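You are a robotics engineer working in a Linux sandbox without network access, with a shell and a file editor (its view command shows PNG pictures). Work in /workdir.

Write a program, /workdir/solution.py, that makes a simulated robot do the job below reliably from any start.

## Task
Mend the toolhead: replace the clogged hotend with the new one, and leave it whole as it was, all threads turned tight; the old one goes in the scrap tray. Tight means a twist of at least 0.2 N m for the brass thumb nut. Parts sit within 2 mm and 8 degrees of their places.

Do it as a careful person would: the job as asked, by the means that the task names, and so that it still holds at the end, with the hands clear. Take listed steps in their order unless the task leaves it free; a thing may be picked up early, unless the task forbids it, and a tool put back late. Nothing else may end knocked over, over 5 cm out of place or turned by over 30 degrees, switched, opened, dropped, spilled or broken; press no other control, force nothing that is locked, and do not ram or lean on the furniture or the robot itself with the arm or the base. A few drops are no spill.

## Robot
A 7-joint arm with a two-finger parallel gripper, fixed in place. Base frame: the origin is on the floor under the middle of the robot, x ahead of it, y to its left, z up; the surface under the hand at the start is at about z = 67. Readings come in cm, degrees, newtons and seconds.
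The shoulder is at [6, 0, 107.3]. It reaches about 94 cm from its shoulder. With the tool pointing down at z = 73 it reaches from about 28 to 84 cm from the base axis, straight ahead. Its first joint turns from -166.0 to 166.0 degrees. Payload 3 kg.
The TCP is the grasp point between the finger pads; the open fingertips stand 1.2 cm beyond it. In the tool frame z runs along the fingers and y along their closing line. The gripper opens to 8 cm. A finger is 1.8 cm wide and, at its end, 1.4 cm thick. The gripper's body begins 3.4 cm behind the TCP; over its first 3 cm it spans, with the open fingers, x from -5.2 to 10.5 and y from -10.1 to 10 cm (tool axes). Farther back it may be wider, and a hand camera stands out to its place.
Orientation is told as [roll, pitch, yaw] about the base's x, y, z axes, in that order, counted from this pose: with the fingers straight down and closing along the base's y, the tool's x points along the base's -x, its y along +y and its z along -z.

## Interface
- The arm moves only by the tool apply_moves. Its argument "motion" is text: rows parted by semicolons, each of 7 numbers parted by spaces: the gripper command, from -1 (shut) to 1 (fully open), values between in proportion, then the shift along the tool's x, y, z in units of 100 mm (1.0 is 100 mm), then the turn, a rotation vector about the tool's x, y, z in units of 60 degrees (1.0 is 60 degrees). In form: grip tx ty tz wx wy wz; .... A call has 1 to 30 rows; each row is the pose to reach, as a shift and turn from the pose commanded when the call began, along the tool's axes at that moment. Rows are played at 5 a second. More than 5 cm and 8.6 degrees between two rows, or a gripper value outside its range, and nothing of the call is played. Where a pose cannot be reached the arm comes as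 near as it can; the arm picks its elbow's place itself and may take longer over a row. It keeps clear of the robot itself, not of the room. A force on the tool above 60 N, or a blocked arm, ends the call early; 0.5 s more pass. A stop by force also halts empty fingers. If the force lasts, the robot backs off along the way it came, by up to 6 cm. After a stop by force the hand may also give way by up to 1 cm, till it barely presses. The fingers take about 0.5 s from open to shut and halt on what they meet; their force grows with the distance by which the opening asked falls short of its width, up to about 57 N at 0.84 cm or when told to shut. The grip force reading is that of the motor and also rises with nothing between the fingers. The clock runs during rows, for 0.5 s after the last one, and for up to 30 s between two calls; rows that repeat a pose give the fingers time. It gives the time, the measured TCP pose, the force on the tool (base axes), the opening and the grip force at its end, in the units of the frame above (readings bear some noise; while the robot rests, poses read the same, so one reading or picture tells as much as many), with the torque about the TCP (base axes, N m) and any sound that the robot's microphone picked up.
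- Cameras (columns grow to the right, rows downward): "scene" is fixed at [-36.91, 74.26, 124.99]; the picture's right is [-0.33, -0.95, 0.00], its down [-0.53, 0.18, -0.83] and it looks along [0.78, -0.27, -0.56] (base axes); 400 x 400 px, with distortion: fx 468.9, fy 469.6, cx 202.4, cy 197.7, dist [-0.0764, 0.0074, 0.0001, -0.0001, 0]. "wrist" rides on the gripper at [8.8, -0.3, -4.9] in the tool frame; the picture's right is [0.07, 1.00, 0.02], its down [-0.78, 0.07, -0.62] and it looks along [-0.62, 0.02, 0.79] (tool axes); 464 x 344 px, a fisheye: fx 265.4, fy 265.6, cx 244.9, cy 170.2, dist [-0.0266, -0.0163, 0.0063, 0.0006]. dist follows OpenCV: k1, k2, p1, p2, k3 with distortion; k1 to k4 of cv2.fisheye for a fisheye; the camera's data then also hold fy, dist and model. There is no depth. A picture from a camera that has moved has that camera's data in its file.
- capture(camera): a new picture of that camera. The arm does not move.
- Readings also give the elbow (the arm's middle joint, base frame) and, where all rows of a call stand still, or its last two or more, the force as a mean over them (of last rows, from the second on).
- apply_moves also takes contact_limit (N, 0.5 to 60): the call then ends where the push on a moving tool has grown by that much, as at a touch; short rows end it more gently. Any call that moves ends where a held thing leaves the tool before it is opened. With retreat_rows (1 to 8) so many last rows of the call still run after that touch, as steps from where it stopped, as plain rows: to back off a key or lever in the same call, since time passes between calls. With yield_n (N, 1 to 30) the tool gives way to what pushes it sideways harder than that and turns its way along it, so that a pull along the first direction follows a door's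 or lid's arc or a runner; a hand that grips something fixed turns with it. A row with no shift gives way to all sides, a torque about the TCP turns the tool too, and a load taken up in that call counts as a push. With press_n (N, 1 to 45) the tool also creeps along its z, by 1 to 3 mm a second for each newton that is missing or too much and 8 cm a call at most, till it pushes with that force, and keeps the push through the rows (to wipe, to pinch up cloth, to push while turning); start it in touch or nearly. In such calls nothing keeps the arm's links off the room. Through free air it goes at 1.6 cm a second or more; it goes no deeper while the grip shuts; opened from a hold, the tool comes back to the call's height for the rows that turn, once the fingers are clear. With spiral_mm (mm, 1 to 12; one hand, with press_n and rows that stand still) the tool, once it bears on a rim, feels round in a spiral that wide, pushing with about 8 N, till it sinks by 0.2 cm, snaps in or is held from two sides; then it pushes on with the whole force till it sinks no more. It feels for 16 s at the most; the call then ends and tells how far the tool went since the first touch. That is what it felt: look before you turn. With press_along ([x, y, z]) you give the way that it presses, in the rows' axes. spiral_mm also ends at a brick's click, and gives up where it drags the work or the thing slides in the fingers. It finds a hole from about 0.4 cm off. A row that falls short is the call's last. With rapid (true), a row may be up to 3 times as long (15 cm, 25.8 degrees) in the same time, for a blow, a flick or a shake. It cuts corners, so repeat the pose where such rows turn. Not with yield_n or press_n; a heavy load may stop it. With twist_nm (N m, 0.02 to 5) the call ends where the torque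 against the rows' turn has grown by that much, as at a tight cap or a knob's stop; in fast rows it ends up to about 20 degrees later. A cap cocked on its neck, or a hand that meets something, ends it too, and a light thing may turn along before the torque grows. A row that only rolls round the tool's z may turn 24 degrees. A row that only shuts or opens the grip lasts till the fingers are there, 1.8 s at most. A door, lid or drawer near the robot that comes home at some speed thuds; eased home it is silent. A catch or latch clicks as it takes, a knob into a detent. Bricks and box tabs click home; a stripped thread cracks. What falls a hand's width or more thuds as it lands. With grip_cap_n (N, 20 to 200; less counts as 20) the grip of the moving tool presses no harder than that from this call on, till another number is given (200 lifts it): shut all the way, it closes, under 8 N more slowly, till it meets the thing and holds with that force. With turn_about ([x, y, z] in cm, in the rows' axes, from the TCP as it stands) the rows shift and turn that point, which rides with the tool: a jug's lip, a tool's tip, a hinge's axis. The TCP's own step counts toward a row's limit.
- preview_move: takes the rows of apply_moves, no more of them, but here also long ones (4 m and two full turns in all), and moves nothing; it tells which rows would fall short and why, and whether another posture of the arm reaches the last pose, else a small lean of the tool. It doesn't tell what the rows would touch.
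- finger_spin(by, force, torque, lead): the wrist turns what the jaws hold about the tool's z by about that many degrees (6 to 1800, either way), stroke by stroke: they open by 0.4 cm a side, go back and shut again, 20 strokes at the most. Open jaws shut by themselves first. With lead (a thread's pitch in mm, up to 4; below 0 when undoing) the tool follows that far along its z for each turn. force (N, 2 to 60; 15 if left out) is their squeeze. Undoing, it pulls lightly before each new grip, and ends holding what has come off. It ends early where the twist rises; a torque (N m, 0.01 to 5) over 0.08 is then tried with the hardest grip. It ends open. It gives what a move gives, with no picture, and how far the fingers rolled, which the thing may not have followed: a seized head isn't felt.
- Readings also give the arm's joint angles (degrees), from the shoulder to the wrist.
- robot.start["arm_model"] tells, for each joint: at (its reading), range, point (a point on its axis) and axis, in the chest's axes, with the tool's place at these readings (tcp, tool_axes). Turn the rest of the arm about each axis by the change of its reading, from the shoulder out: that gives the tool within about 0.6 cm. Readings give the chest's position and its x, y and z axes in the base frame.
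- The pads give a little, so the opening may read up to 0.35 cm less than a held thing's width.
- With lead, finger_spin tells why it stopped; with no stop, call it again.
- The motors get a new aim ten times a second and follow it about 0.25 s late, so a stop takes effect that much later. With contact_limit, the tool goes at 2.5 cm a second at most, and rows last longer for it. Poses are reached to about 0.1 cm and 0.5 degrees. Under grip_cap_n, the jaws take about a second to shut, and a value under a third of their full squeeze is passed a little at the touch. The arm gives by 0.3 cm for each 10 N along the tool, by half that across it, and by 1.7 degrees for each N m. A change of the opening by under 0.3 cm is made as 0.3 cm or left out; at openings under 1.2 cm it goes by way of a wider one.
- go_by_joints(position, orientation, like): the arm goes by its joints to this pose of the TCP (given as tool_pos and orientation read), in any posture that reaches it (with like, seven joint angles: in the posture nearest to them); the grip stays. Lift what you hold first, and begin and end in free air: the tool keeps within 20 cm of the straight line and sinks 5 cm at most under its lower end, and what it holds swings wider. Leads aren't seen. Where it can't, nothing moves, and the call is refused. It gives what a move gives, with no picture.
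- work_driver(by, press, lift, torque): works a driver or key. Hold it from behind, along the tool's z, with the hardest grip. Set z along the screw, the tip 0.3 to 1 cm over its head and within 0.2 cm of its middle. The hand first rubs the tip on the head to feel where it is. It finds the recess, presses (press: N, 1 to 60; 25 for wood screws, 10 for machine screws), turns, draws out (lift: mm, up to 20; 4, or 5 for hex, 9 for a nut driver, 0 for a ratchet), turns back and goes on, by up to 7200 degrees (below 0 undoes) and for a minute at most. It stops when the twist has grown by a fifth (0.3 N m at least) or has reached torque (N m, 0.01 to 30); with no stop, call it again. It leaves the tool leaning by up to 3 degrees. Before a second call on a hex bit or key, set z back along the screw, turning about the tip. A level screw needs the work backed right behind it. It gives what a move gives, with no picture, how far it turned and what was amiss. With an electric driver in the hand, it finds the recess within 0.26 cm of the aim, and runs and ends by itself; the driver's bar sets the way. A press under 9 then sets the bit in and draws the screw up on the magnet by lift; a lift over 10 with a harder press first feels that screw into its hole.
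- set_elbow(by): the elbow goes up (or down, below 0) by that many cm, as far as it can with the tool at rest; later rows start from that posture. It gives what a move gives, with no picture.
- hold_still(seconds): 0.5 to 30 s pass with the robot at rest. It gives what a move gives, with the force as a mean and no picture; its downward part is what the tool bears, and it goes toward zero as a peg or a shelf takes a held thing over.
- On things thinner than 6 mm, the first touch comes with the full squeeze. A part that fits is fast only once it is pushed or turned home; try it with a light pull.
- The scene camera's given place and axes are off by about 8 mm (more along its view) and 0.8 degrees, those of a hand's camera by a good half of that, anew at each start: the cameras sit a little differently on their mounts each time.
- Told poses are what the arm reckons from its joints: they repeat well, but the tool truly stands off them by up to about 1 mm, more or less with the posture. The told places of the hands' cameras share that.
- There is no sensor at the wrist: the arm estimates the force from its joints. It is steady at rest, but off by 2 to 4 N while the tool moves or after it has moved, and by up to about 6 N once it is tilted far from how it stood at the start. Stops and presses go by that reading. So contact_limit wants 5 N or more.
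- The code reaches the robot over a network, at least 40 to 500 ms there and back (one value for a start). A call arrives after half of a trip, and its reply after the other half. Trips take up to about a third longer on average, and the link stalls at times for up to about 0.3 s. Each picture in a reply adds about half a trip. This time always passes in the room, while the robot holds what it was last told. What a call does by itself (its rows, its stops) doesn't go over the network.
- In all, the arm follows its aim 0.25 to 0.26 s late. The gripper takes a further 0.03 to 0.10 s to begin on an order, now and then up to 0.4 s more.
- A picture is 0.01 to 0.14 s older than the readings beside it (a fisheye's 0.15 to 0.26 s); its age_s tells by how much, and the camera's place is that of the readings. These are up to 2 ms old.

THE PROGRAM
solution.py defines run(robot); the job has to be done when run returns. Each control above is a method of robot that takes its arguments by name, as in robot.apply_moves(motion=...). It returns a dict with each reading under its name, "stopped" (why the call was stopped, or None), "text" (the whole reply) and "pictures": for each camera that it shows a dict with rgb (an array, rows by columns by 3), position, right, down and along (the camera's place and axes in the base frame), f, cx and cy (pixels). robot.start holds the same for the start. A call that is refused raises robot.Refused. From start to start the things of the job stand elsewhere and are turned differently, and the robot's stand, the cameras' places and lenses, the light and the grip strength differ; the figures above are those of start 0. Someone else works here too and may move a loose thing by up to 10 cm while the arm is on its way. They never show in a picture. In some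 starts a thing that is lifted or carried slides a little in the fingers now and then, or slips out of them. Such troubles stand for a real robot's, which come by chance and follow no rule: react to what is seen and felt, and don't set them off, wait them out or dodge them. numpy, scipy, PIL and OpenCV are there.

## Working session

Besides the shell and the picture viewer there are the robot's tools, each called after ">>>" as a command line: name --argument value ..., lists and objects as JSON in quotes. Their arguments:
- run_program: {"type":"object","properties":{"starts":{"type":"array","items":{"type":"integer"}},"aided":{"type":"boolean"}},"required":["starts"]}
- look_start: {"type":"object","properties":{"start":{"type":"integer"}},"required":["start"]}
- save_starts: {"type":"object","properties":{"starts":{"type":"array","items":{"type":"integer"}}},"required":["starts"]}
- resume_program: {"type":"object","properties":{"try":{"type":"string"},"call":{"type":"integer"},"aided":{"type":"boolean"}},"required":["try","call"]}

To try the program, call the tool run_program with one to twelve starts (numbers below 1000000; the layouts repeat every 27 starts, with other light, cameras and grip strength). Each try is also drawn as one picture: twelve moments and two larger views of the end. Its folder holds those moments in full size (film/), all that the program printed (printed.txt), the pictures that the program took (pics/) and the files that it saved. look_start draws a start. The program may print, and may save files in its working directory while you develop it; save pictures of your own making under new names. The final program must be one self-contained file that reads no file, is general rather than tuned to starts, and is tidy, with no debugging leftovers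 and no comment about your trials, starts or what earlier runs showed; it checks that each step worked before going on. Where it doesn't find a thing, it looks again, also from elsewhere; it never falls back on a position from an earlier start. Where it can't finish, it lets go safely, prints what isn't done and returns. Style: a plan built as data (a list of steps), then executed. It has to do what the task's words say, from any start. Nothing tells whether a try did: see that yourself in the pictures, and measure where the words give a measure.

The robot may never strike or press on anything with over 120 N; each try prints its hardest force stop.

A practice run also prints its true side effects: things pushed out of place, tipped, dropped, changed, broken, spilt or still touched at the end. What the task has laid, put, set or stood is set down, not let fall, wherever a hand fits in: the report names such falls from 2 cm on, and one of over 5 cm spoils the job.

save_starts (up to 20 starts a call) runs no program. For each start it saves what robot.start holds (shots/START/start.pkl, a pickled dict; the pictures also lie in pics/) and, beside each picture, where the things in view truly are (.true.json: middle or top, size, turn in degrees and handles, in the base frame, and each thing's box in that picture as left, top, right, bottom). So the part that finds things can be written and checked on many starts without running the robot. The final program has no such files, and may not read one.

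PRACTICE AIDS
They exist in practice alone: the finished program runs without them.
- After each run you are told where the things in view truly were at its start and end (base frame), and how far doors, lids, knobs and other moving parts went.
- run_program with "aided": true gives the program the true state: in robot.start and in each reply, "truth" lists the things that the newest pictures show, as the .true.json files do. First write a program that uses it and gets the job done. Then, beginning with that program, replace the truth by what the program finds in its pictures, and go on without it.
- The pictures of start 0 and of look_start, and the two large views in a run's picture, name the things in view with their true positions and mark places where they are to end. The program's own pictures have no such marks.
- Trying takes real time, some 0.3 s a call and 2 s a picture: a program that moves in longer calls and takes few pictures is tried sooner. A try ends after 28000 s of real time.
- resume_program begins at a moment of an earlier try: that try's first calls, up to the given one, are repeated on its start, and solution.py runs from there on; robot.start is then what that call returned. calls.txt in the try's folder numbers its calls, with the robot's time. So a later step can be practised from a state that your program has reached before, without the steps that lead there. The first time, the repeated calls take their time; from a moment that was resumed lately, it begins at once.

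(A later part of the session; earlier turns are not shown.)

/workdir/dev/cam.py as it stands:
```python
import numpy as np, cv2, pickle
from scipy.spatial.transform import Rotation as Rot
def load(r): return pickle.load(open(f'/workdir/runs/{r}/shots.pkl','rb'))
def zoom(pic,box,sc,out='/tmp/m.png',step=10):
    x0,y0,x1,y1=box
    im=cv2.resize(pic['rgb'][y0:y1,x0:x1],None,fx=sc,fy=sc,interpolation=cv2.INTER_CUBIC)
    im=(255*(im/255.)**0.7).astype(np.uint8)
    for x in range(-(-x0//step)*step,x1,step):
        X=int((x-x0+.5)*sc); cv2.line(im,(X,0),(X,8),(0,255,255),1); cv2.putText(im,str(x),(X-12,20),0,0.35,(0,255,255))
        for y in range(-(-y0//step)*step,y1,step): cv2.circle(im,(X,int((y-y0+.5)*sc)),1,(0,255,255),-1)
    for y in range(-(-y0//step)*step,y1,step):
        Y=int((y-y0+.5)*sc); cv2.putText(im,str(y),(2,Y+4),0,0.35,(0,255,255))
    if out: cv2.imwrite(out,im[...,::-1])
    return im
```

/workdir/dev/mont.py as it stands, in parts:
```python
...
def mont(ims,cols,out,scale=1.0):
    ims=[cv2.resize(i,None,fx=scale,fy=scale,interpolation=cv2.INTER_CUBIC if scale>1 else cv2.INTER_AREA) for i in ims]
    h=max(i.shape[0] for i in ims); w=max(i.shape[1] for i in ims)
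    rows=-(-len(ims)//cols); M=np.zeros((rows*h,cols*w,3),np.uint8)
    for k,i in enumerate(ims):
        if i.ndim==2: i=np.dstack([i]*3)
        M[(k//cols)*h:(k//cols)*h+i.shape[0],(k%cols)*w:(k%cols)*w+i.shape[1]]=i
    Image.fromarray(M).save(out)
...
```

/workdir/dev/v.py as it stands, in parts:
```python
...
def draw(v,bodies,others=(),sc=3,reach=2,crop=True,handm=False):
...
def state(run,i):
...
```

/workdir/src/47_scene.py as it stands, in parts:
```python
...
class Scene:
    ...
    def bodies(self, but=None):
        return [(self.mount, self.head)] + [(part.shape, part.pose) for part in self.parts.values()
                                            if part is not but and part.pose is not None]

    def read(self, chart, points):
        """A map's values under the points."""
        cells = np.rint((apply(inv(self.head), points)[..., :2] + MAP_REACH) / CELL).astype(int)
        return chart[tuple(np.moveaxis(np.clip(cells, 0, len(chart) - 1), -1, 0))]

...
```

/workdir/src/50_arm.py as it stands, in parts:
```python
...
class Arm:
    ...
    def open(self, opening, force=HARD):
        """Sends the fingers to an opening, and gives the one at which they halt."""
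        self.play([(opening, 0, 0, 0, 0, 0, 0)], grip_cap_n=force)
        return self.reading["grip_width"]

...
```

```bash
cd /workdir && awk '$1>=766 && $1<=794' runs/031_start224/log.txt | cut -c1-220 | grep -v "refine\|in_hand"; cat > /tmp/a.py <<'E'
exec(open('/workdir/dev/v.py').read())
run='031_start224'; ims=[]
for i in (83,84,85):
    view,sc=state(run,i); ims.append(draw(view,sc.bodies()[:1],sc.bodies(),sc=1.4,crop=False))
mont(ims,3,'/tmp/m.png')
E
python /tmp/a.py
```

```text
 766.8     . 445 hold_ [ -6.52 -12.57   8.29] 119.9 [0.1 0.2] F [0.7, -0.7, -1.3] T -0.05 w 8.00 0.10 [  66   52   -7   96   10   33 -156]  
 766.8 shot 83
 766.8   est right nut [ -5.71 -13.94   0.86] true [ -5.69 -13.9    0.83] err [-0.02 -0.04  0.02] dyaw -6.85 tilt 178.53 [63.4, 65.1]
 766.8 grip right nut 752.95 -0.01 (array([-0.77, -0.  ,  0.64]), array([-0.55, -0.  ,  1.19]), np.float64(1.2000000000000002), array([ 0.35, 48.56,  0.  ]))
 774.8     . 447 apply [ -4.52 -11.05   6.  ] 67.3 [ 0.4 48.6] F [2.2, -0.1, -1.1] T 0.11 w 3.30 0.00 [112  83 -52  84  12  45 -77]  
 776.0     . 448 hold_ [ -4.53 -11.07   5.99] 67.4 [ 0.4 48.6] F [1.8, 0.6, -1.0] T 0.10 w 3.30 0.10 [111  83 -52  84  12  45 -77]  
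 776.0 shot 84
 776.0   est right nut [ -5.71 -13.94   0.85] true [ -5.69 -13.9    0.83] err [-0.02 -0.04  0.02] dyaw -6.84 tilt 178.09 [63.4, 65.1]
 776.0 grip right nut 752.95 -0.02 (array([-0.77, -0.  ,  0.64]), array([-0.55, -0.  ,  1.19]), np.float64(1.2000000000000002), array([ 0.89, 48.25,  0.  ]))
 777.8     . 450 apply [ -4.82 -11.75   6.  ] 67.7 [ 1.  48.1] F [0.3, 0.7, -1.9] T 0.06 w 3.30 0.00 [110  83 -52  84  12  44 -78]  
 779.9     . 451 apply [ -4.94 -12.21   3.69] 67.3 [ 0.6 47.7] F [3.7, -0.1, 0.5] T 0.12 w 3.30 0.00 [109  86 -51  81  13  44 -77] stopped in row 6: the force on the tool changed by as much as was asked; the commanded po
 781.1     . 452 apply [ -4.95 -12.11   3.62] 67.3 [ 0.6 47.6] F [3.6, -1.7, 2.0] T 0.23 w 3.30 0.10 [109  86 -51  81  13  44 -77] stopped in row 2: the force on the tool changed by as much as was asked; the commanded po
 782.4     . 453 apply [ -4.93 -12.16   3.57] 67.6 [ 0.8 47.5] F [2.8, -1.1, 3.4] T 0.19 w 3.30 0.10 [109  86 -51  81  13  44 -77] stopped in row 2: the force on the tool changed by as much as was asked; the commanded po
 783.7     . 454 apply [ -5.   -12.31   3.43] 67.6 [ 0.5 47.6] F [3.2, -1.1, 2.6] T 0.07 w 3.30 0.10 [109  86 -51  81  12  43 -77] stopped in row 3: the force on the tool changed by as much as was asked; the commanded po
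 784.9     . 455 apply [ -5.01 -12.39   3.32] 67.3 [ 0.2 47.4] F [4.2, 0.0, 2.1] T 0.00 w 3.30 0.10 [108  86 -51  81  12  43 -77] stopped in row 3: the force on the tool changed by as much as was asked; the commanded pos
 786.1     . 456 apply [ -5.02 -12.39   3.29] 67.4 [ 0.5 47.5] F [3.6, -0.7, 2.2] T 0.07 w 3.30 0.10 [108  86 -50  81  12  43 -76] stopped in row 2: the force on the tool changed by as much as was asked; the commanded po
 787.0     . 457 apply [ -5.06 -12.37   3.34] 67.1 [ 0.4 47.8] F [6.3, -0.3, 4.3] T -0.04 w 3.30 0.10 [108  86 -51  81  12  44 -76]  
 788.2     . 458 apply [ -4.41 -10.55   5.12] 67.1 [ 0.5 48.4] F [7.5, -2.7, 0.9] T 0.00 w 3.30 0.00 [111  84 -51  82  11  46 -76]  
 788.2 PRINT start the right nut: the fingers have not got hold of the right nut
 788.2 ===== start the right nut
 789.2     . 459 apply [ -4.17 -10.21   5.88] 67.5 [ 0.6 48.5] F [0.8, 0.1, -1.8] T 0.13 w 3.30 0.10 [112  83 -51  83  11  46 -76]  
 792.6     . 460 apply [ -4.27 -13.96   8.24] 0.2 [0. 0.] F [0.3, -1.4, 0.7] T 0.00 w 8.00 0.10 [ 90  65 -38  85  49  47 -56]  
 793.8     . 461 hold_ [ -4.27 -13.97   8.26] 0.2 [0. 0.] F [0.1, -1.1, 0.9] T 0.04 w 8.00 0.10 [ 90  65 -38  85  49  47 -56]  
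 793.8 shot 85
 793.8   est right nut [ -5.72 -13.95   0.87] true [ -5.69 -13.9    0.83] err [-0.03 -0.05  0.04] dyaw -6.91 tilt 177.89 [63.4, 65.1]
 793.8 grip right nut 764.93 -0.02 (array([-0.77, -0.  ,  0.64]), array([-0.55, -0.  ,  1.39]), np.float64(1.2000000000000002), array([-2.16, 49.08, -0.  ]))
```

View /tmp/m.png

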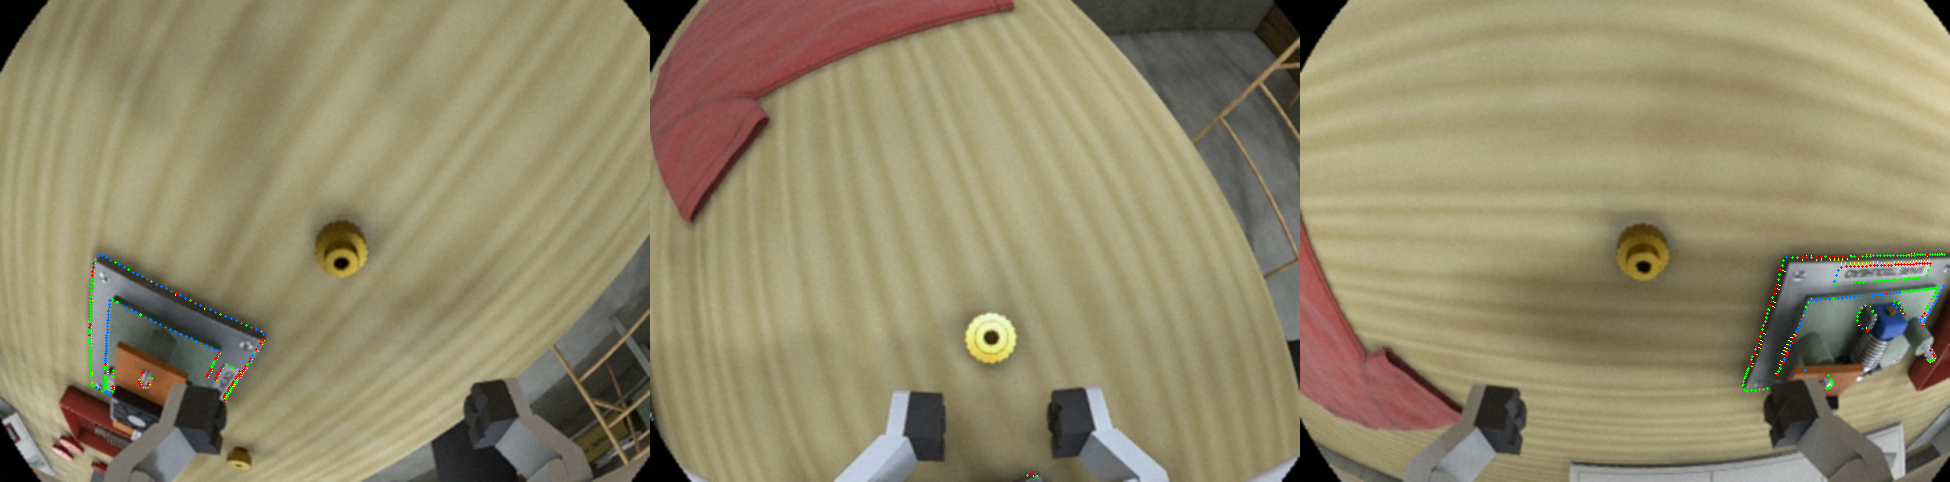

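```bash
cd /workdir && for s in 26 221; do awk '/PRINT DROP clogged/{f=1} f' runs/031_start$s/log.txt | grep -v "refine\|in_hand\|hold_" | sed 's/array//g; s/np.float64//g; s/stopped in row.*/STOP/' | cut -c1-175 | head -34; echo; done
```

```text
 351.6 PRINT DROP clogged hotend 5
 354.3     . 189 apply [ 1.45 13.54 12.14] -0.2 [ 4.  -5.1] F [-0.4, 2.3, -0.7] T -0.27 w 3.50 0.00 [ 87  54 -18  66  18  56  28]  
 355.4     . 190 apply [ 1.44 13.56 12.15] -0.2 [ 4.1 -5.1] F [-0.7, 2.6, -0.6] T -0.27 w 1.30 0.00 [ 87  54 -18  66  18  56  28]  
 356.5     . 191 apply [ 1.44 13.56 12.15] -0.2 [ 4.1 -5.1] F [-0.5, 2.5, -0.6] T -0.27 w 0.00 45.30 [ 87  54 -18  66  18  56  28]  
 356.5 PRINT put the clogged hotend in the scrap tray: the clogged hotend has slipped out of the fingers
 356.5 ===== put the clogged hotend in the scrap tray
 357.4     . 192 apply [ 1.46 13.47 14.84] -0.2 [ 4. -5.] F [1.2, 0.8, 0.7] T -0.07 w 0.00 45.80 [ 87  52 -18  66  17  58  28]  
 358.8     . 193 apply [ 2.7  13.42 14.9 ] -0.1 [ 1.3 -1.6] F [1.2, 1.5, 0.5] T -0.08 w 8.00 0.10 [ 84  59 -18  51  16  70  29]  
 360.0 shot 28
 360.0   est clogged hotend [ 0.47 13.63  1.45] true [ 0.32 13.55  1.18] err [0.15 0.08 0.27] dyaw -2.38 tilt 7.22 [76.9, 79.3]
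 362.3     . 196 apply [ 1.96 13.6   9.54] -0.1 [0.2 0. ] F [0.3, 0.5, -0.3] T -0.06 w 8.00 0.00 [ 84  63 -17  51  16  67  30]  
 363.4 shot 29
 366.4     . 199 apply [ 0.94 14.76  9.5 ] 60.3 [-0.6 -2.1] F [0.2, 1.9, -1.4] T -0.14 w 8.00 0.10 [ 82  60  -9  57   9  62 -27]  
 367.5 shot 30
 370.5     . 202 apply [-0.28 14.92  9.49] 120.1 [-0.2  0. ] F [-0.4, 1.9, 0.1] T -0.16 w 8.00 0.10 [ 76  58   2  58  -2  63 -82]  
 371.7 shot 31
 371.7   est clogged hotend [ 0.37 13.55  1.23] true [ 0.32 13.55  1.18] err [0.05 0.01 0.06] dyaw 0.21 tilt 1.32 [76.9, 79.3]
 371.7 grip clogged hotend 0.98 -0.15 (([ 0.,  0., -1.]), ([0. , 0. , 0.9]), (1.1999999999999997), ([ 0.  ,  1.32, -0.  ]))
 382.2     . 205 apply [ 0.47 13.49  5.63] -12.9 [0.1 1.3] F [-1.4, 1.0, 0.1] T -0.05 w 3.40 0.00 [ 86  63 -18  57  19  63  42]  
 383.4 shot 32
 383.4   est clogged hotend [ 0.38 13.56  1.19] true [ 0.32 13.55  1.18] err [0.06 0.01 0.01] dyaw -0.02 tilt 0.34 [76.9, 79.3]
 383.4 grip clogged hotend 0.98 -0.12 (([ 0.,  0., -1.]), ([0. , 0. , 0.9]), (1.1999999999999997), ([-0.  ,  0.34, -0.  ]))
 385.5     . 208 apply [ 0.4  13.55  4.64] -13.1 [0.1 0.4] F [-1.4, -0.2, -0.3] T -0.09 w 3.40 0.10 [ 86  64 -18  58  18  61  42]  
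 386.6     . 209 apply [ 0.38 13.54  4.1 ] -13.1 [-0.   0.5] F [-1.4, 1.0, 2.0] T 0.01 w 3.40 0.00 [ 86  64 -18  57  18  61  42]  
 387.8     . 210 apply [ 0.44 13.59  4.09] -13.1 [-0.   0.4] F [1.5, 1.3, 0.9] T 0.01 w 3.40 0.00 [ 86  65 -17  57  18  61  42] STOP
 388.6     . 211 apply [ 0.44 13.59  4.09] -13.1 [-0.   0.4] F [1.6, 1.2, 0.7] T 0.01 w 3.40 0.10 [ 86  65 -17  57  18  61  42]  
 389.7     . 212 apply [ 0.36 13.52  7.04] -13.1 [-0.   0.5] F [-1.3, -0.9, -2.2] T -0.04 w 3.40 0.00 [ 86  61 -18  58  18  63  42]  
 389.7 PRINT put the clogged hotend in the scrap tray: the fingers have not got hold of the clogged hotend
 389.7 ===== put the clogged hotend in the scrap tray
 391.2     . 213 apply [ 1.85 13.56  9.51] 0.2 [ 0.2 -0. ] F [-0.9, -0.2, -0.8] T -0.08 w 8.00 0.10 [ 83  63 -16  52  15  67  30]  
 392.4 shot 33
 392.4   est clogged hotend [ 0.32 13.55  1.05] true [ 0.32 13.55  1.18] err [ 0.    0.01 -0.12] dyaw 0.18 tilt 2.85 [76.9, 79.3]
 392.4 grip clogged hotend 12.98 -0.14 (([ 0.,  0., -1.]), ([0. , 0. , 1.1]), (1.1999999999999997), ([-0.  ,  2.85, -0.  ]))
 397.9     . 216 apply [ 0.56 13.53  5.58] -13.0 [0.1 3. ] F [-1.7, 0.6, -1.7] T -0.25 w 3.40 0.00 [ 84  65 -16  54  18  65  42]  

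 369.3 PRINT DROP clogged hotend 4
 371.5     . 191 apply [ 0.95 11.13 11.28] -0.1 [-0.1 -0. ] F [0.5, -0.3, 0.1] T 0.00 w 3.13 0.00 [ 79  50  13  88 -15  44  53]  
 372.5     . 192 apply [ 0.96 11.11 11.26] -0.1 [0. 0.] F [0.2, -0.2, 0.2] T -0.01 w 0.86 0.00 [ 79  50  13  88 -15  44  53]  
 373.6     . 193 apply [ 0.96 11.11 11.26] -0.1 [0. 0.] F [0.4, -0.1, 0.5] T -0.01 w 0.00 35.10 [ 79  50  13  88 -15  44  53]  
 373.6 PRINT put the clogged hotend in the scrap tray: the clogged hotend has slipped out of the fingers
 373.6 ===== put the clogged hotend in the scrap tray
 374.5     . 194 apply [ 1.02 11.14 13.5 ] -0.1 [0. 0.] F [-1.1, -2.0, -2.7] T 0.07 w 0.00 34.90 [ 78  47  14  88 -14  46  53]  
 376.1     . 195 apply [ 2.46 11.04 13.58] -0.1 [0.  0.1] F [-0.5, -1.1, 0.1] T 0.06 w 7.99 0.10 [ 78  49  14  85 -14  48  52]  
 377.2 shot 27
 377.2   est clogged hotend [-6.45 10.37  0.92] true [-6.59 10.21  0.9 ] err [0.14 0.16 0.02] dyaw -2.80 tilt 2.12 [67.7, 69.7]
 379.4     . 198 apply [-4.97 10.34  8.93] -0.1 [-0.  -0.2] F [-0.4, -0.4, -0.9] T 0.05 w 7.99 0.00 [ 81  45  13 100 -16  36  58]  
 380.5 shot 28
 383.2     . 201 apply [-5.71 11.62  8.95] 60.1 [0.  0.1] F [1.3, 0.8, -1.8] T 0.10 w 7.99 0.10 [ 72  49  24  98 -29  40   7]  
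 384.3 shot 29
 387.2     . 204 apply [-7.25 11.55  8.92] 120.3 [ 0.1 -0. ] F [-0.2, -1.9, 0.6] T 0.07 w 7.99 0.10 [ 64  51  34 100 -41  42 -46]  
 388.3 shot 30
 388.3   est clogged hotend [-6.55 10.26  1.04] true [-6.59 10.21  0.9 ] err [0.04 0.04 0.14] dyaw -1.20 tilt 0.33 [67.7, 69.7]
 388.3 grip clogged hotend 679.88 0.20 (([ 0.56,  0.31, -0.77]), ([ 1.76, -0.  ,  2.58]), (0.6000000000000001), ([19.18, 34.41,  0.  ]))
 396.0     . 207 apply [-11.1   12.52   4.79] 172.1 [19.2 34.7] F [0.5, -0.6, -2.4] T 0.14 w 1.94 0.10 [ 88  56  22  92 -69  66 -66]  
 397.1 shot 31
 397.1   est clogged hotend [-6.56 10.26  1.06] true [-6.59 10.21  0.9 ] err [0.03 0.04 0.16] dyaw -1.09 tilt 0.36 [67.7, 69.7]
 397.1 grip clogged hotend 644.19 0.18 (([ 0.56,  0.31, -0.77]), ([ 1.76, -0.  ,  2.58]), (0.6000000000000001), ([19.18, 34.38, -0.  ]))
 399.6     . 210 apply [-10.63  12.2    4.01] 172.0 [19.1 34.5] F [-1.5, -0.1, -2.0] T 0.17 w 1.94 0.10 [ 88  56  22  92 -69  65 -65]  
 400.4     . 211 apply [-10.4   12.02   3.56] 171.9 [19.2 34.5] F [-0.5, -1.0, -1.8] T 0.28 w 1.94 0.00 [ 88  57  22  92 -69  64 -65]  
 402.3     . 212 apply [-9.4  11.32  2.25] 171.9 [19.1 34.6] F [-3.1, -3.1, 1.8] T 0.30 w 1.94 0.10 [ 88  58  21  91 -70  63 -65]  
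 404.5     . 213 apply [-9.39 11.25  2.05] 171.9 [19.5 34.4] F [-0.3, -2.6, -1.5] T 0.41 w 0.48 0.10 [ 88  59  21  91 -70  63 -66]  
 405.5     . 214 apply [-9.39 11.29  2.18] 171.9 [19.4 34.5] F [-0.3, -1.9, 1.1] T 0.30 w 1.87 0.00 [ 88  59  21  91 -70  63 -66]  
 406.6     . 215 apply [-10.93  12.39   4.45] 172.0 [19.5 34.4] F [-0.6, 0.3, -4.3] T 0.03 w 1.88 0.10 [ 88  56  22  92 -68  66 -66]  
 406.6 PRINT put the clogged hotend in the scrap tray: the fingers have not got hold of the clogged hotend
 406.6 ===== put the clogged hotend in the scrap tray
 412.7     . 216 apply [-5.08 10.24  8.96] -0.2 [-0.  -0.2] F [-2.0, -1.3, -0.8] T 0.01 w 8.00 0.10 [ 82  45  12 101 -14  36  58]  
 413.8 shot 32
 413.8   est clogged hotend [-5.47 10.07  0.71] true [-5.25 10.01  0.9 ] err [-0.22  0.06 -0.19] dyaw 90.26 tilt 18.00 [67.7, 69.7]
 415.6     . 219 apply [-3.97  9.98  8.96] -0.1 [0. 0.] F [-0.5, -0.4, -1.4] T 0.03 w 8.00 0.10 [ 81  46  12  99 -14  37  56]  
```

```bash
cd /workdir && cat > /tmp/a.py <<'E'
exec(open('/workdir/dev/v.py').read())
ims=[]
for run,i in (('031_start26',32),('031_start221',30),('031_start221',32)):
    view,sc=state(run,i); ims.append(draw(view,sc.bodies(),[],sc=1.4,crop=False))
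mont(ims,3,'/tmp/m.png')
E
python /tmp/a.py
```

```text
(no output)
```

View /tmp/m.png

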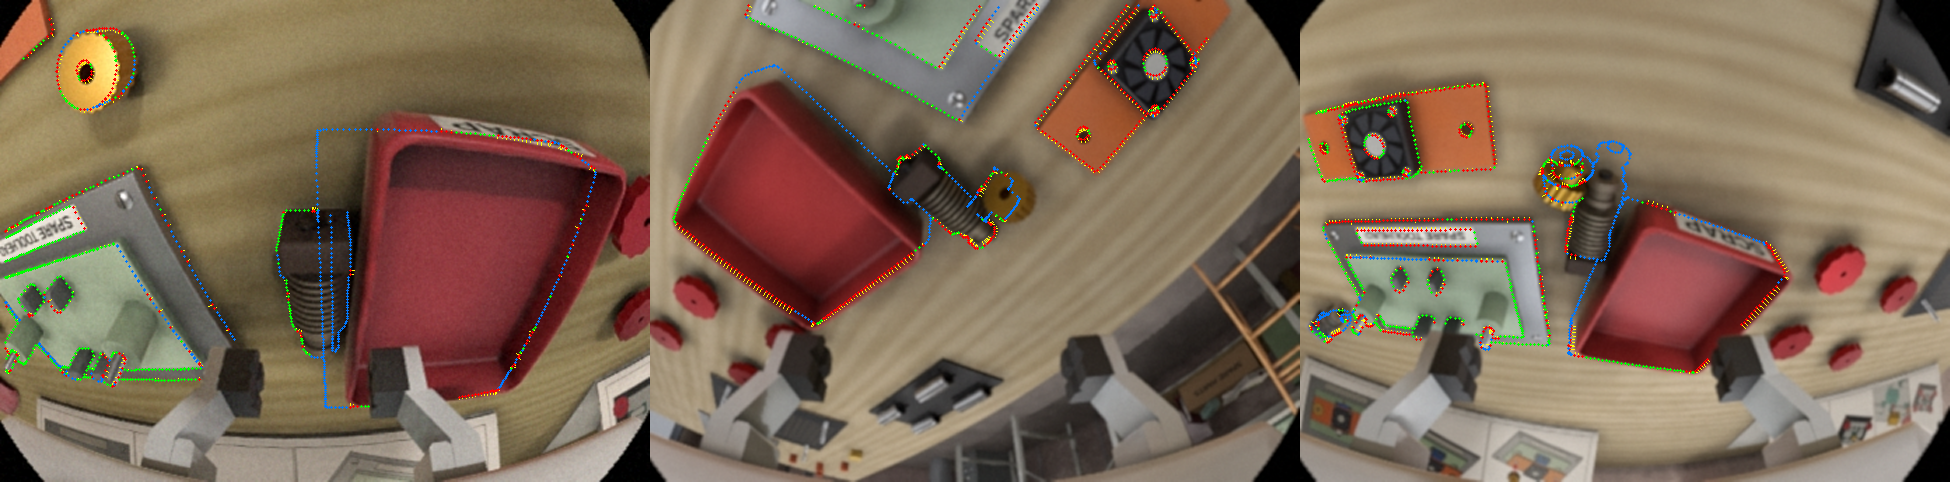

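```bash
cd /workdir && wc -l src/* && cat dev/build.sh dev/ed.py
```

```text
   58 src/10_geometry.py
  177 src/20_shapes.py
  135 src/30_camera.py
   93 src/40_finding.py
  110 src/45_parts.py
  193 src/47_scene.py
  166 src/50_arm.py
  241 src/60_handler.py
  248 src/70_job.py
   46 src/80_plan.py
 1467 total
#!/bin/bash
# build.sh [final] | build.sh dev [extra.py]
cd /workdir
if [ "$1" = final ]; then cat src/*.py | grep -v '#dev$' > solution.py; else cat src/*.py dev/tail.py $2 > solution.py; fi
python -m py_compile solution.py && wc -l solution.py
def sub(f,a,b):
    f='/workdir/src/'+[x for x in __import__('os').listdir('/workdir/src') if x.startswith(str(f))][0]
    s=open(f).read(); assert s.count(a)==1,(f,a,s.count(a)); open(f,'w').write(s.replace(a,b))
def between(f,a,b,new):
    f='/workdir/src/'+[x for x in __import__('os').listdir('/workdir/src') if x.startswith(str(f))][0]
    s=open(f).read(); i=s.index(a); j=s.index(b,i) if b else len(s); open(f,'w').write(s[:i]+new+s[j:])
```

```bash
cd /workdir && cat src/10_geometry.py src/20_shapes.py src/30_camera.py
```

```text
import itertools
import statistics

import cv2
import numpy as np
from scipy import ndimage
from scipy.spatial.transform import Rotation


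# ---------------------------------------------------------------- geometry (cm, degrees)

def shift(x=0.0, y=0.0, z=0.0):
    pose = np.eye(4)
    pose[:3, 3] = x, y, z
    return pose


def turn(x=0.0, y=0.0, z=0.0):
    """The rotation by a rotation vector, as a pose."""
    pose = np.eye(4)
    pose[:3, :3] = cv2.Rodrigues(np.radians([x, y, z], dtype=float))[0]
    return pose


def grow(scale):
    return np.diag([scale, scale, scale, 1.0])


def apply(pose, points):
    return np.asarray(points, float) @ pose[:3, :3].T + pose[:3, 3]


def unit(vectors):
    return vectors / (np.linalg.norm(vectors, axis=-1, keepdims=True) + 1e-12)


def wrap(angle):
    return (angle + 180.0) % 360.0 - 180.0


def heading(vector):
    return np.degrees(np.arctan2(vector[1], vector[0]))


def angle_between(a, b):
    return np.degrees(np.arccos(np.clip(unit(a) @ unit(b), -1, 1)))


inv = np.linalg.inv
norm = np.linalg.norm
UP = np.array([0.0, 0.0, 1.0])
DOWN = np.diag([-1.0, 1.0, -1.0, 1.0])  # the tool's axes with the fingers straight down


def tool_pose(reading):
    pose = shift(*reading["tool_pos"])
    pose[:3, :3] = Rotation.from_euler("xyz", reading["orientation"], degrees=True).as_matrix()
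    return pose @ DOWN


# ---------------------------------------------------------------- what things look like

def tone(rgb):
    """Colours as (brightness, red against green, yellow against blue) on a log scale, where
    a colour cast is a mere offset."""
    mix = np.array([[0.2, 0.2, 0.2], [0.707, -0.707, 0.0], [0.408, 0.408, -0.816]], np.float32)
    return np.log(np.maximum(np.asarray(rgb, np.float32), 0) + 10) @ mix.T


# The usual tone of each paint, counted from white.
PAINTS = {
    "bench": (-0.15, 0.07, 0.22), "paper": (-0.22, 0.03, 0.06), "white": (0.0, 0.0, 0.0),
    "grey": (-0.2, -0.01, -0.04), "green": (-0.15, -0.07, 0.06), "slate": (-0.57, -0.01, 0.0),
    "steel": (-0.31, 0.02, 0.02), "orange": (-0.43, 0.37, 0.64), "black": (-0.8, 0.0, -0.04),
    "brass": (-0.45, 0.17, 0.9), "knurl": (-0.73, 0.41, 1.2), "hole": (-1.2, 0.25, 0.65),
    "blue": (-0.4, -0.34, -0.63), "burnt": (-0.78, 0.11, 0.15), "red": (-0.55, 0.64, 0.47),
    "hand": (-0.22, 0.03, 0.06),
}
TONES = np.array(list(PAINTS.values()), np.float32)
PAINT = {name: index for index, name in enumerate(PAINTS)}


def box(paint, x, y, z):
    return paint, (x, y, z), (0, 0, 0)


def post(paint, x, y, radius, z):
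    return paint, ((x - radius, x + radius), (y - radius, y + radius), z), (1, 1, 0)


def rod(paint, x, radius):
    return paint, (x, (-radius, radius), (-radius, radius)), (0, 1, 1)


class Shape:
    """A thing made of painted boxes and cylinders."""

    def __init__(self, solids, scale=1.0):
        paints, spans, rounds = zip(*solids)
        spans = scale * np.array(spans, float)
        self.paint = np.array([PAINT[paint] for paint in paints])
        self.middle, self.half = spans.mean(2), np.ptp(spans, axis=2) / 2
        self.round = np.array(rounds, bool)
        self.radius = norm(np.abs(spans).max(2), axis=1).max()
        self.skin = self.outline(np.full(3, 50.0), 0.4)[0]

    def cast(self, pose, origin, rays):
        """How far each ray goes till it meets the shape, and the paint that it meets."""
        back = inv(pose)
        origin, rays = apply(back, origin), rays @ back[:3, :3].T
        near = norm(np.cross(unit(rays), origin), axis=1) < self.radius
        start = (origin - self.middle) / self.half
        way = rays[near, None] / self.half + 1e-12
        a = (way ** 2 * self.round).sum(2) + 1e-12
        b = (way * start * self.round).sum(2)
        root = b * b - a * ((start ** 2 * self.round).sum(1) - 1)
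        chord = np.sqrt(np.maximum(root, 0))
        enter = np.maximum((-start / way - 1 / np.abs(way)).max(2), (-b - chord) / a)
        leave = np.minimum((-start / way + 1 / np.abs(way)).min(2), (-b + chord) / a)
        hits = np.where((root > 0) & (enter < leave) & (enter > 0), enter, np.inf)
        depth, paint = np.full(len(rays), np.inf), np.zeros(len(rays), int)
        depth[near], paint[near] = hits.min(1), self.paint[hits.argmin(1)]
        return depth, paint

    def outline(self, eye, spacing):
        """Points, with their directions, on the edges and on the contours as seen from eye."""
        points, along, axes = [], [], np.eye(3)
        for middle, half, curved in zip(self.middle, self.half, self.round):
            if curved.any():
                (u, v), (axis,) = axes[curved], axes[~curved]
                count = int(2 * np.pi * (half @ u) / spacing) + 6
                angles = np.linspace(0, 2 * np.pi, count, endpoint=False)[:, None]
                for end in (-1, 1) if half @ axis > 0.02 else (0,):
                    points.append(middle + half * (np.cos(angles) * u + np.sin(angles) * v + end * axis))
                    along.append(np.cos(angles) * v - np.sin(angles) * u)
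                seen = (eye - middle) / half
                graze = np.arccos(1 / max(np.hypot(seen @ u, seen @ v), 1.0))
                sides = np.arctan2(seen @ v, seen @ u) + np.array([-graze, graze])
                lines = [(np.cos(side) * u + np.sin(side) * v, axis) for side in sides]
            else:
                lines = [(a * axes[i - 1] + b * axes[i - 2], axes[i])
                         for i in range(3) for a in (-1, 1) for b in (-1, 1)]
            for corner, axis in lines:
                count = int(2 * (half @ axis) / spacing)
                places = (2 * np.arange(count)[:, None] + 1) / max(count, 1) - 1
                points.append(middle + half * (corner + places * axis))
                along.append(np.tile(axis, (count, 1)))
        return np.vstack(points), np.vstack(along)


def cast(bodies, origin, rays):
    """The depth and the paint of the nearest of these bodies, (shape, pose), along each ray."""
    depth, paint = np.full(len(rays), np.inf), np.full(len(rays), PAINT["bench"])
    for shape, pose in bodies:
        reach, hit = shape.cast(pose, origin, rays)
        paint = np.where(reach < depth, hit, paint)
        depth = np.minimum(depth, reach)
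    return depth, paint


# The toolhead's design, for a shroud 12 cm long; its true size is measured. The x axis runs along
# the hotend away from the nozzle, y along the shroud, and z up from the bench.
SIDES = (-1, 1)
STUD_Y, STUD_TOP, POST_TOP = 4.85, 4.87, 3.67
CRADLE = np.array([-0.05, 0.0, 2.45])
PLATE_TOP, FAN_TOP, NUT_TOP = 0.41, 1.5, 1.83
MOUNT = [
    box("grey", (-5.48, 5.52), (-7.68, 7.68), (0, 0.8)),
    box("white", (-5.33, -4.15), (-4.36, 4.36), (0.5, 0.82)),
    box("green", (-3.48, 3.85), (-6.05, 6.05), (1.31, 1.33)),
    *(post("green", 0, side * STUD_Y, 0.86, (1.33, POST_TOP)) for side in SIDES),
    *(post("steel", 0, side * STUD_Y, 0.28, (POST_TOP, STUD_TOP)) for side in SIDES),
    *(box("slate", (-2.7, -1.65), (side * 1.15, side * 1.66), (1.33, 2.5)) for side in SIDES),
    *(box("slate", (2.0, 2.47), (side * 0.63, side * 1.75), (1.33, 3.16)) for side in SIDES),
]
SHROUD = [
    box("orange", (-2.13, 2.13), (-6.0, 6.0), (0, PLATE_TOP)),
    box("black", (-1.88, 1.88), (-1.88, 1.88), (PLATE_TOP, FAN_TOP)),
    post("white", 0, 0, 0.63, (FAN_TOP, FAN_TOP + 0.02)),
    *(post("white", 1.59 * a, 1.59 * b, 0.19, (FAN_TOP, FAN_TOP + 0.02)) for a in SIDES for b in SIDES),
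    *(post("hole", 0, side * STUD_Y, 0.33, (PLATE_TOP, PLATE_TOP + 0.01)) for side in SIDES),
]
NUT = [
    post("knurl", 0, 0, 1.18, (0.79, NUT_TOP)),
    post("knurl", 0, 0, 0.7, (0, 0.79)),
    post("brass", 0, 0, 1.18, (NUT_TOP, NUT_TOP + 0.01)),
    post("hole", 0, 0, 0.3, (NUT_TOP, NUT_TOP + 0.02)),
    post("brass", 0, 0, 1.17, (0.78, 0.79)),
    post("brass", 0, 0, 0.69, (-0.01, 0)),
    post("hole", 0, 0, 0.3, (-0.02, 0)),
]


def hotend(block, body, nozzle):
    return [
        box(block, (-2.69, -1.6), (-1.04, 1.04), (-1.04, 1.04)),
        rod(nozzle, (-2.98, -2.69), 0.35),
        rod(nozzle, (-3.2, -2.98), 0.1),
        rod(body, (-1.38, 1.3), 1.05),
        rod(body, (-1.6, 2.56), 0.6),
        rod(body, (1.65, 1.97), 0.75),
        rod(body, (2.56, 2.95), 0.75),
        rod("black", (2.95, 3.2), 0.33),
    ]


def tray(length, width, height):
    x, y, wall = length / 2, width / 2, 0.35
    return [
        box("red", (-x, x), (-y, y), (0, 0.4)),
        *(box("red", (side * x, side * (x - wall)), (-y, y), (0, height)) for side in SIDES),
        *(box("red", (-x, x), (side * y, side * (y - wall)), (0, height)) for side in SIDES),
    ]


# The hand in the tool's frame; a finger is counted from its pad.
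TIP = 1.25
LEANS = (-28, 48)  # how far the hand can lean with its fingertips on the bench
FINGER = Shape([
    box("hand", (-0.95, 0.95), (0.0, 1.45), (-1.1, TIP)),
    box("hand", (-0.95, 0.95), (0.7, 2.2), (-2.2, -0.9)),
    box("hand", (-0.95, 0.95), (1.3, 3.2), (-3.4, -1.9)),
])
PALM = Shape([
    box("hand", (-2.6, 2.6), (-10.1, 10.1), (-6.4, -3.4)),
    box("hand", (-5.2, 0.0), (-5.0, 5.0), (-6.4, -4.6)),
])
CAMERA = Shape([box("hand", (2.6, 10.5), (-3.0, 3.0), (-6.4, -4.4))])
UNDERSIDE = np.vstack([np.mgrid[-2:2:5j, -9:9:19j, -3.4:-3].reshape(3, -1).T,
                       np.mgrid[3:10:8j, -2:2:5j, -4.4:-4].reshape(3, -1).T])


def hand(tool, opening):
    """The fingers and the palm as bodies."""
    return [(FINGER, tool @ turn(z=side) @ shift(y=opening / 2)) for side in (0, 180)] + [(PALM, tool)]


# ---------------------------------------------------------------- pictures

LENS_EDGE = 1.0  # the fisheye shows nothing farther than this from its axis (radians)


class View:
    """A picture with its lens, the camera's told pose and the hand as it stood."""

    def __init__(self, picture, hand=(), eye=np.eye(4)):
        self.rgb = np.asarray(picture["rgb"], np.float32)
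        self.focal = np.array([picture["f"], picture.get("fy", picture["f"])])
        self.centre = np.array([picture["cx"], picture["cy"]])
        self.bend = np.r_[picture["dist"][3::-1], 1.0]
        axes = np.array([picture["right"], picture["down"], picture["along"]]).T
        self.told = shift(*picture["position"])
        self.told[:3, :3] = Rotation.from_matrix(axes).as_matrix()
        self.hand = list(hand)
        self.eye = eye

    @property
    def pose(self):
        return self.told @ self.eye

    def project(self, points):
        local = apply(inv(self.pose), points)
        across = norm(local[..., :2], axis=-1, keepdims=True) + 1e-9
        angle = np.minimum(np.arctan2(across, local[..., 2:]), 1.5)
        bent = angle * np.polyval(self.bend, angle ** 2)
        return local[..., :2] / across * bent * self.focal + self.centre

    def rays(self, pixels):
        flat = (np.asarray(pixels, float) - self.centre) / self.focal
        bent = angle = norm(flat, axis=-1, keepdims=True) + 1e-9
        for _ in range(6):
            angle = bent / np.polyval(self.bend, np.minimum(angle, 1.5) ** 2)
        return np.concatenate([flat / bent * np.sin(angle), np.cos(angle)], -1) @ self.pose[:3, :3].T

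    def on_level(self, pixels, z):
        """Where the rays through these pixels meet the level z."""
        origin, rays = self.pose[:3, 3], self.rays(pixels)
        return origin + rays * (z - origin[2]) / np.minimum(rays[..., 2:], -0.05)

    def covers(self, pixels, margin=3):
        size = np.array(self.rgb.shape[1::-1])
        framed = np.all((pixels >= margin) & (pixels <= size - 1 - margin), -1)
        return framed & (norm((pixels - self.centre) / self.focal, axis=-1) < LENS_EDGE)

    def grid(self, step):
        """Every so-manieth pixel of the picture."""
        rows, columns = np.mgrid[0:self.rgb.shape[0]:step, 0:self.rgb.shape[1]:step]
        pixels = np.column_stack([columns.ravel(), rows.ravel()])
        return pixels[self.covers(pixels)]

    def colours(self, pixels):
        flat = np.asarray(pixels, np.float32).reshape(-1, 2)
        grid = np.resize(flat, (len(flat) // 1024 + 1, 1024, 2))
        found = cv2.remap(self.rgb, grid, None, cv2.INTER_CUBIC, borderMode=cv2.BORDER_REPLICATE)
        return found.reshape(-1, 3)[:len(flat)].reshape(*np.shape(pixels)[:-1], 3)

    def paints(self, bodies, pixels):
        """The depth and the paint that these bodies and the hand would show at the pixels."""
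        return cast([*bodies, *self.hand], self.pose[:3, 3], self.rays(pixels))

    def edges(self, body, bodies, reach, spacing):
        """The body's visible edge points, each with the normal and place of the picture's edge
        that matches it within reach (pixels), and how clear that edge is (0 to 1)."""
        shape, pose = body
        origin = self.pose[:3, 3]
        local_eye = apply(inv(pose), origin)
        points, along = shape.outline(local_eye, spacing * norm(local_eye) / self.focal[0])
        pixels = self.project(apply(pose, points))
        keep = self.covers(pixels)
        points, along, pixels = points[keep], along[keep], pixels[keep]
        tangent = unit(self.project(apply(pose, points + 0.01 * along)) - pixels)
        normal = tangent[:, ::-1] * [1, -1]
        depth, paint = self.paints(bodies, np.vstack([pixels, pixels - normal, pixels + normal]))
        _, before, after = paint.reshape(3, -1)
        contrast = TONES[after] - TONES[before]
        keep = ((depth[:len(points)] > norm(apply(pose, points) - origin, axis=1) - 0.08)
                & (before != PAINT["hand"]) & (after != PAINT["hand"]) & (before != after))
        points, pixels, tangent, normal, contrast = (
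            a[keep] for a in (points, pixels, tangent, normal, contrast))

        steps = np.arange(-reach - 2, reach + 2.1, 0.5)
        line = pixels[:, None] + steps[:, None] * normal[:, None]
        profile = sum(self.colours(line + side * tangent[:, None]) for side in (-1, 0, 1)) / 3
        toned = tone(profile)
        change = toned[:, 7:-1] - toned[:, 1:-7]
        size = norm(contrast, axis=1)[:, None]
        rise = np.einsum("nkc,nc->nk", change, contrast) / size
        rise = np.maximum(rise, 0) ** 3 / ((change ** 2).sum(-1) + 1e-6) / size
        best = np.argmax(rise * np.exp(-0.7 * (steps[4:-4] / reach) ** 2), 1)
        rows = np.arange(len(best))[:, None]
        clear = np.clip(2.5 * rise[rows[:, 0], best], 0, 1)

        near = profile[rows, best[:, None] + np.arange(9)]
        slope = np.einsum("nkc,nc->nk", np.diff(near, axis=1), near[:, 7] - near[:, 1])
        slope = np.maximum(slope - 0.3 * slope.max(1, keepdims=True, initial=0), 0) + 1e-6
        offset = steps[best + 4] + slope @ np.arange(-1.75, 2, 0.5) / slope.sum(1)
        return points, normal, pixels + offset[:, None] * normal, clear


def fit(views, build, spread, reaches=(6, 4, 2, 2), others=(), spacing=3.0):
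    """Moves modelled bodies until their edges lie on those in the views.

    build(x) gives the bodies, as (shape, pose), for the parameters x; these start at zero and
    are expected within spread. Returns x and the share of the outlines that each view confirms."""
    spread = np.asarray(spread, float)
    x = np.zeros(len(spread))
    for reach in reaches:
        bodies = build(x)
        matches = [(view, i, *view.edges(body, [*bodies, *others], reach, spacing))
                   for view in views for i, body in enumerate(bodies)]
        clear = np.concatenate([match[-1] for match in matches])
        if len(clear) < 12:
            return x, np.zeros(len(views))

        def misses(x):
            bodies = build(x)
            return np.concatenate([
                ((view.project(apply(bodies[i][1], points)) - seen) * normal).sum(1)
                for view, i, points, normal, seen, _ in matches])

        miss = misses(x)
        slopes = np.array([(misses(x + nudge) - miss) / 0.01 for nudge in np.diag(0.01 * spread)]).T
        step = np.zeros(len(x))
        for width in np.geomspace(reach, 0.2 * reach, 8):
            weighted = slopes.T * (0.3 * clear ** 2 / (1 + ((miss + slopes @ step) / width) ** 2) ** 2)
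            step = np.linalg.solve(weighted @ slopes + np.eye(len(x)), -weighted @ miss - x / spread)
        x = x + step * spread
    agreed = clear * (np.abs(misses(x)) < 1.0)
    source = np.concatenate([np.full(len(match[-1]), views.index(match[0])) for match in matches])
    return x, [agreed[source == i].sum() / max(np.sum(source == i), 12) for i in range(len(views))]
```

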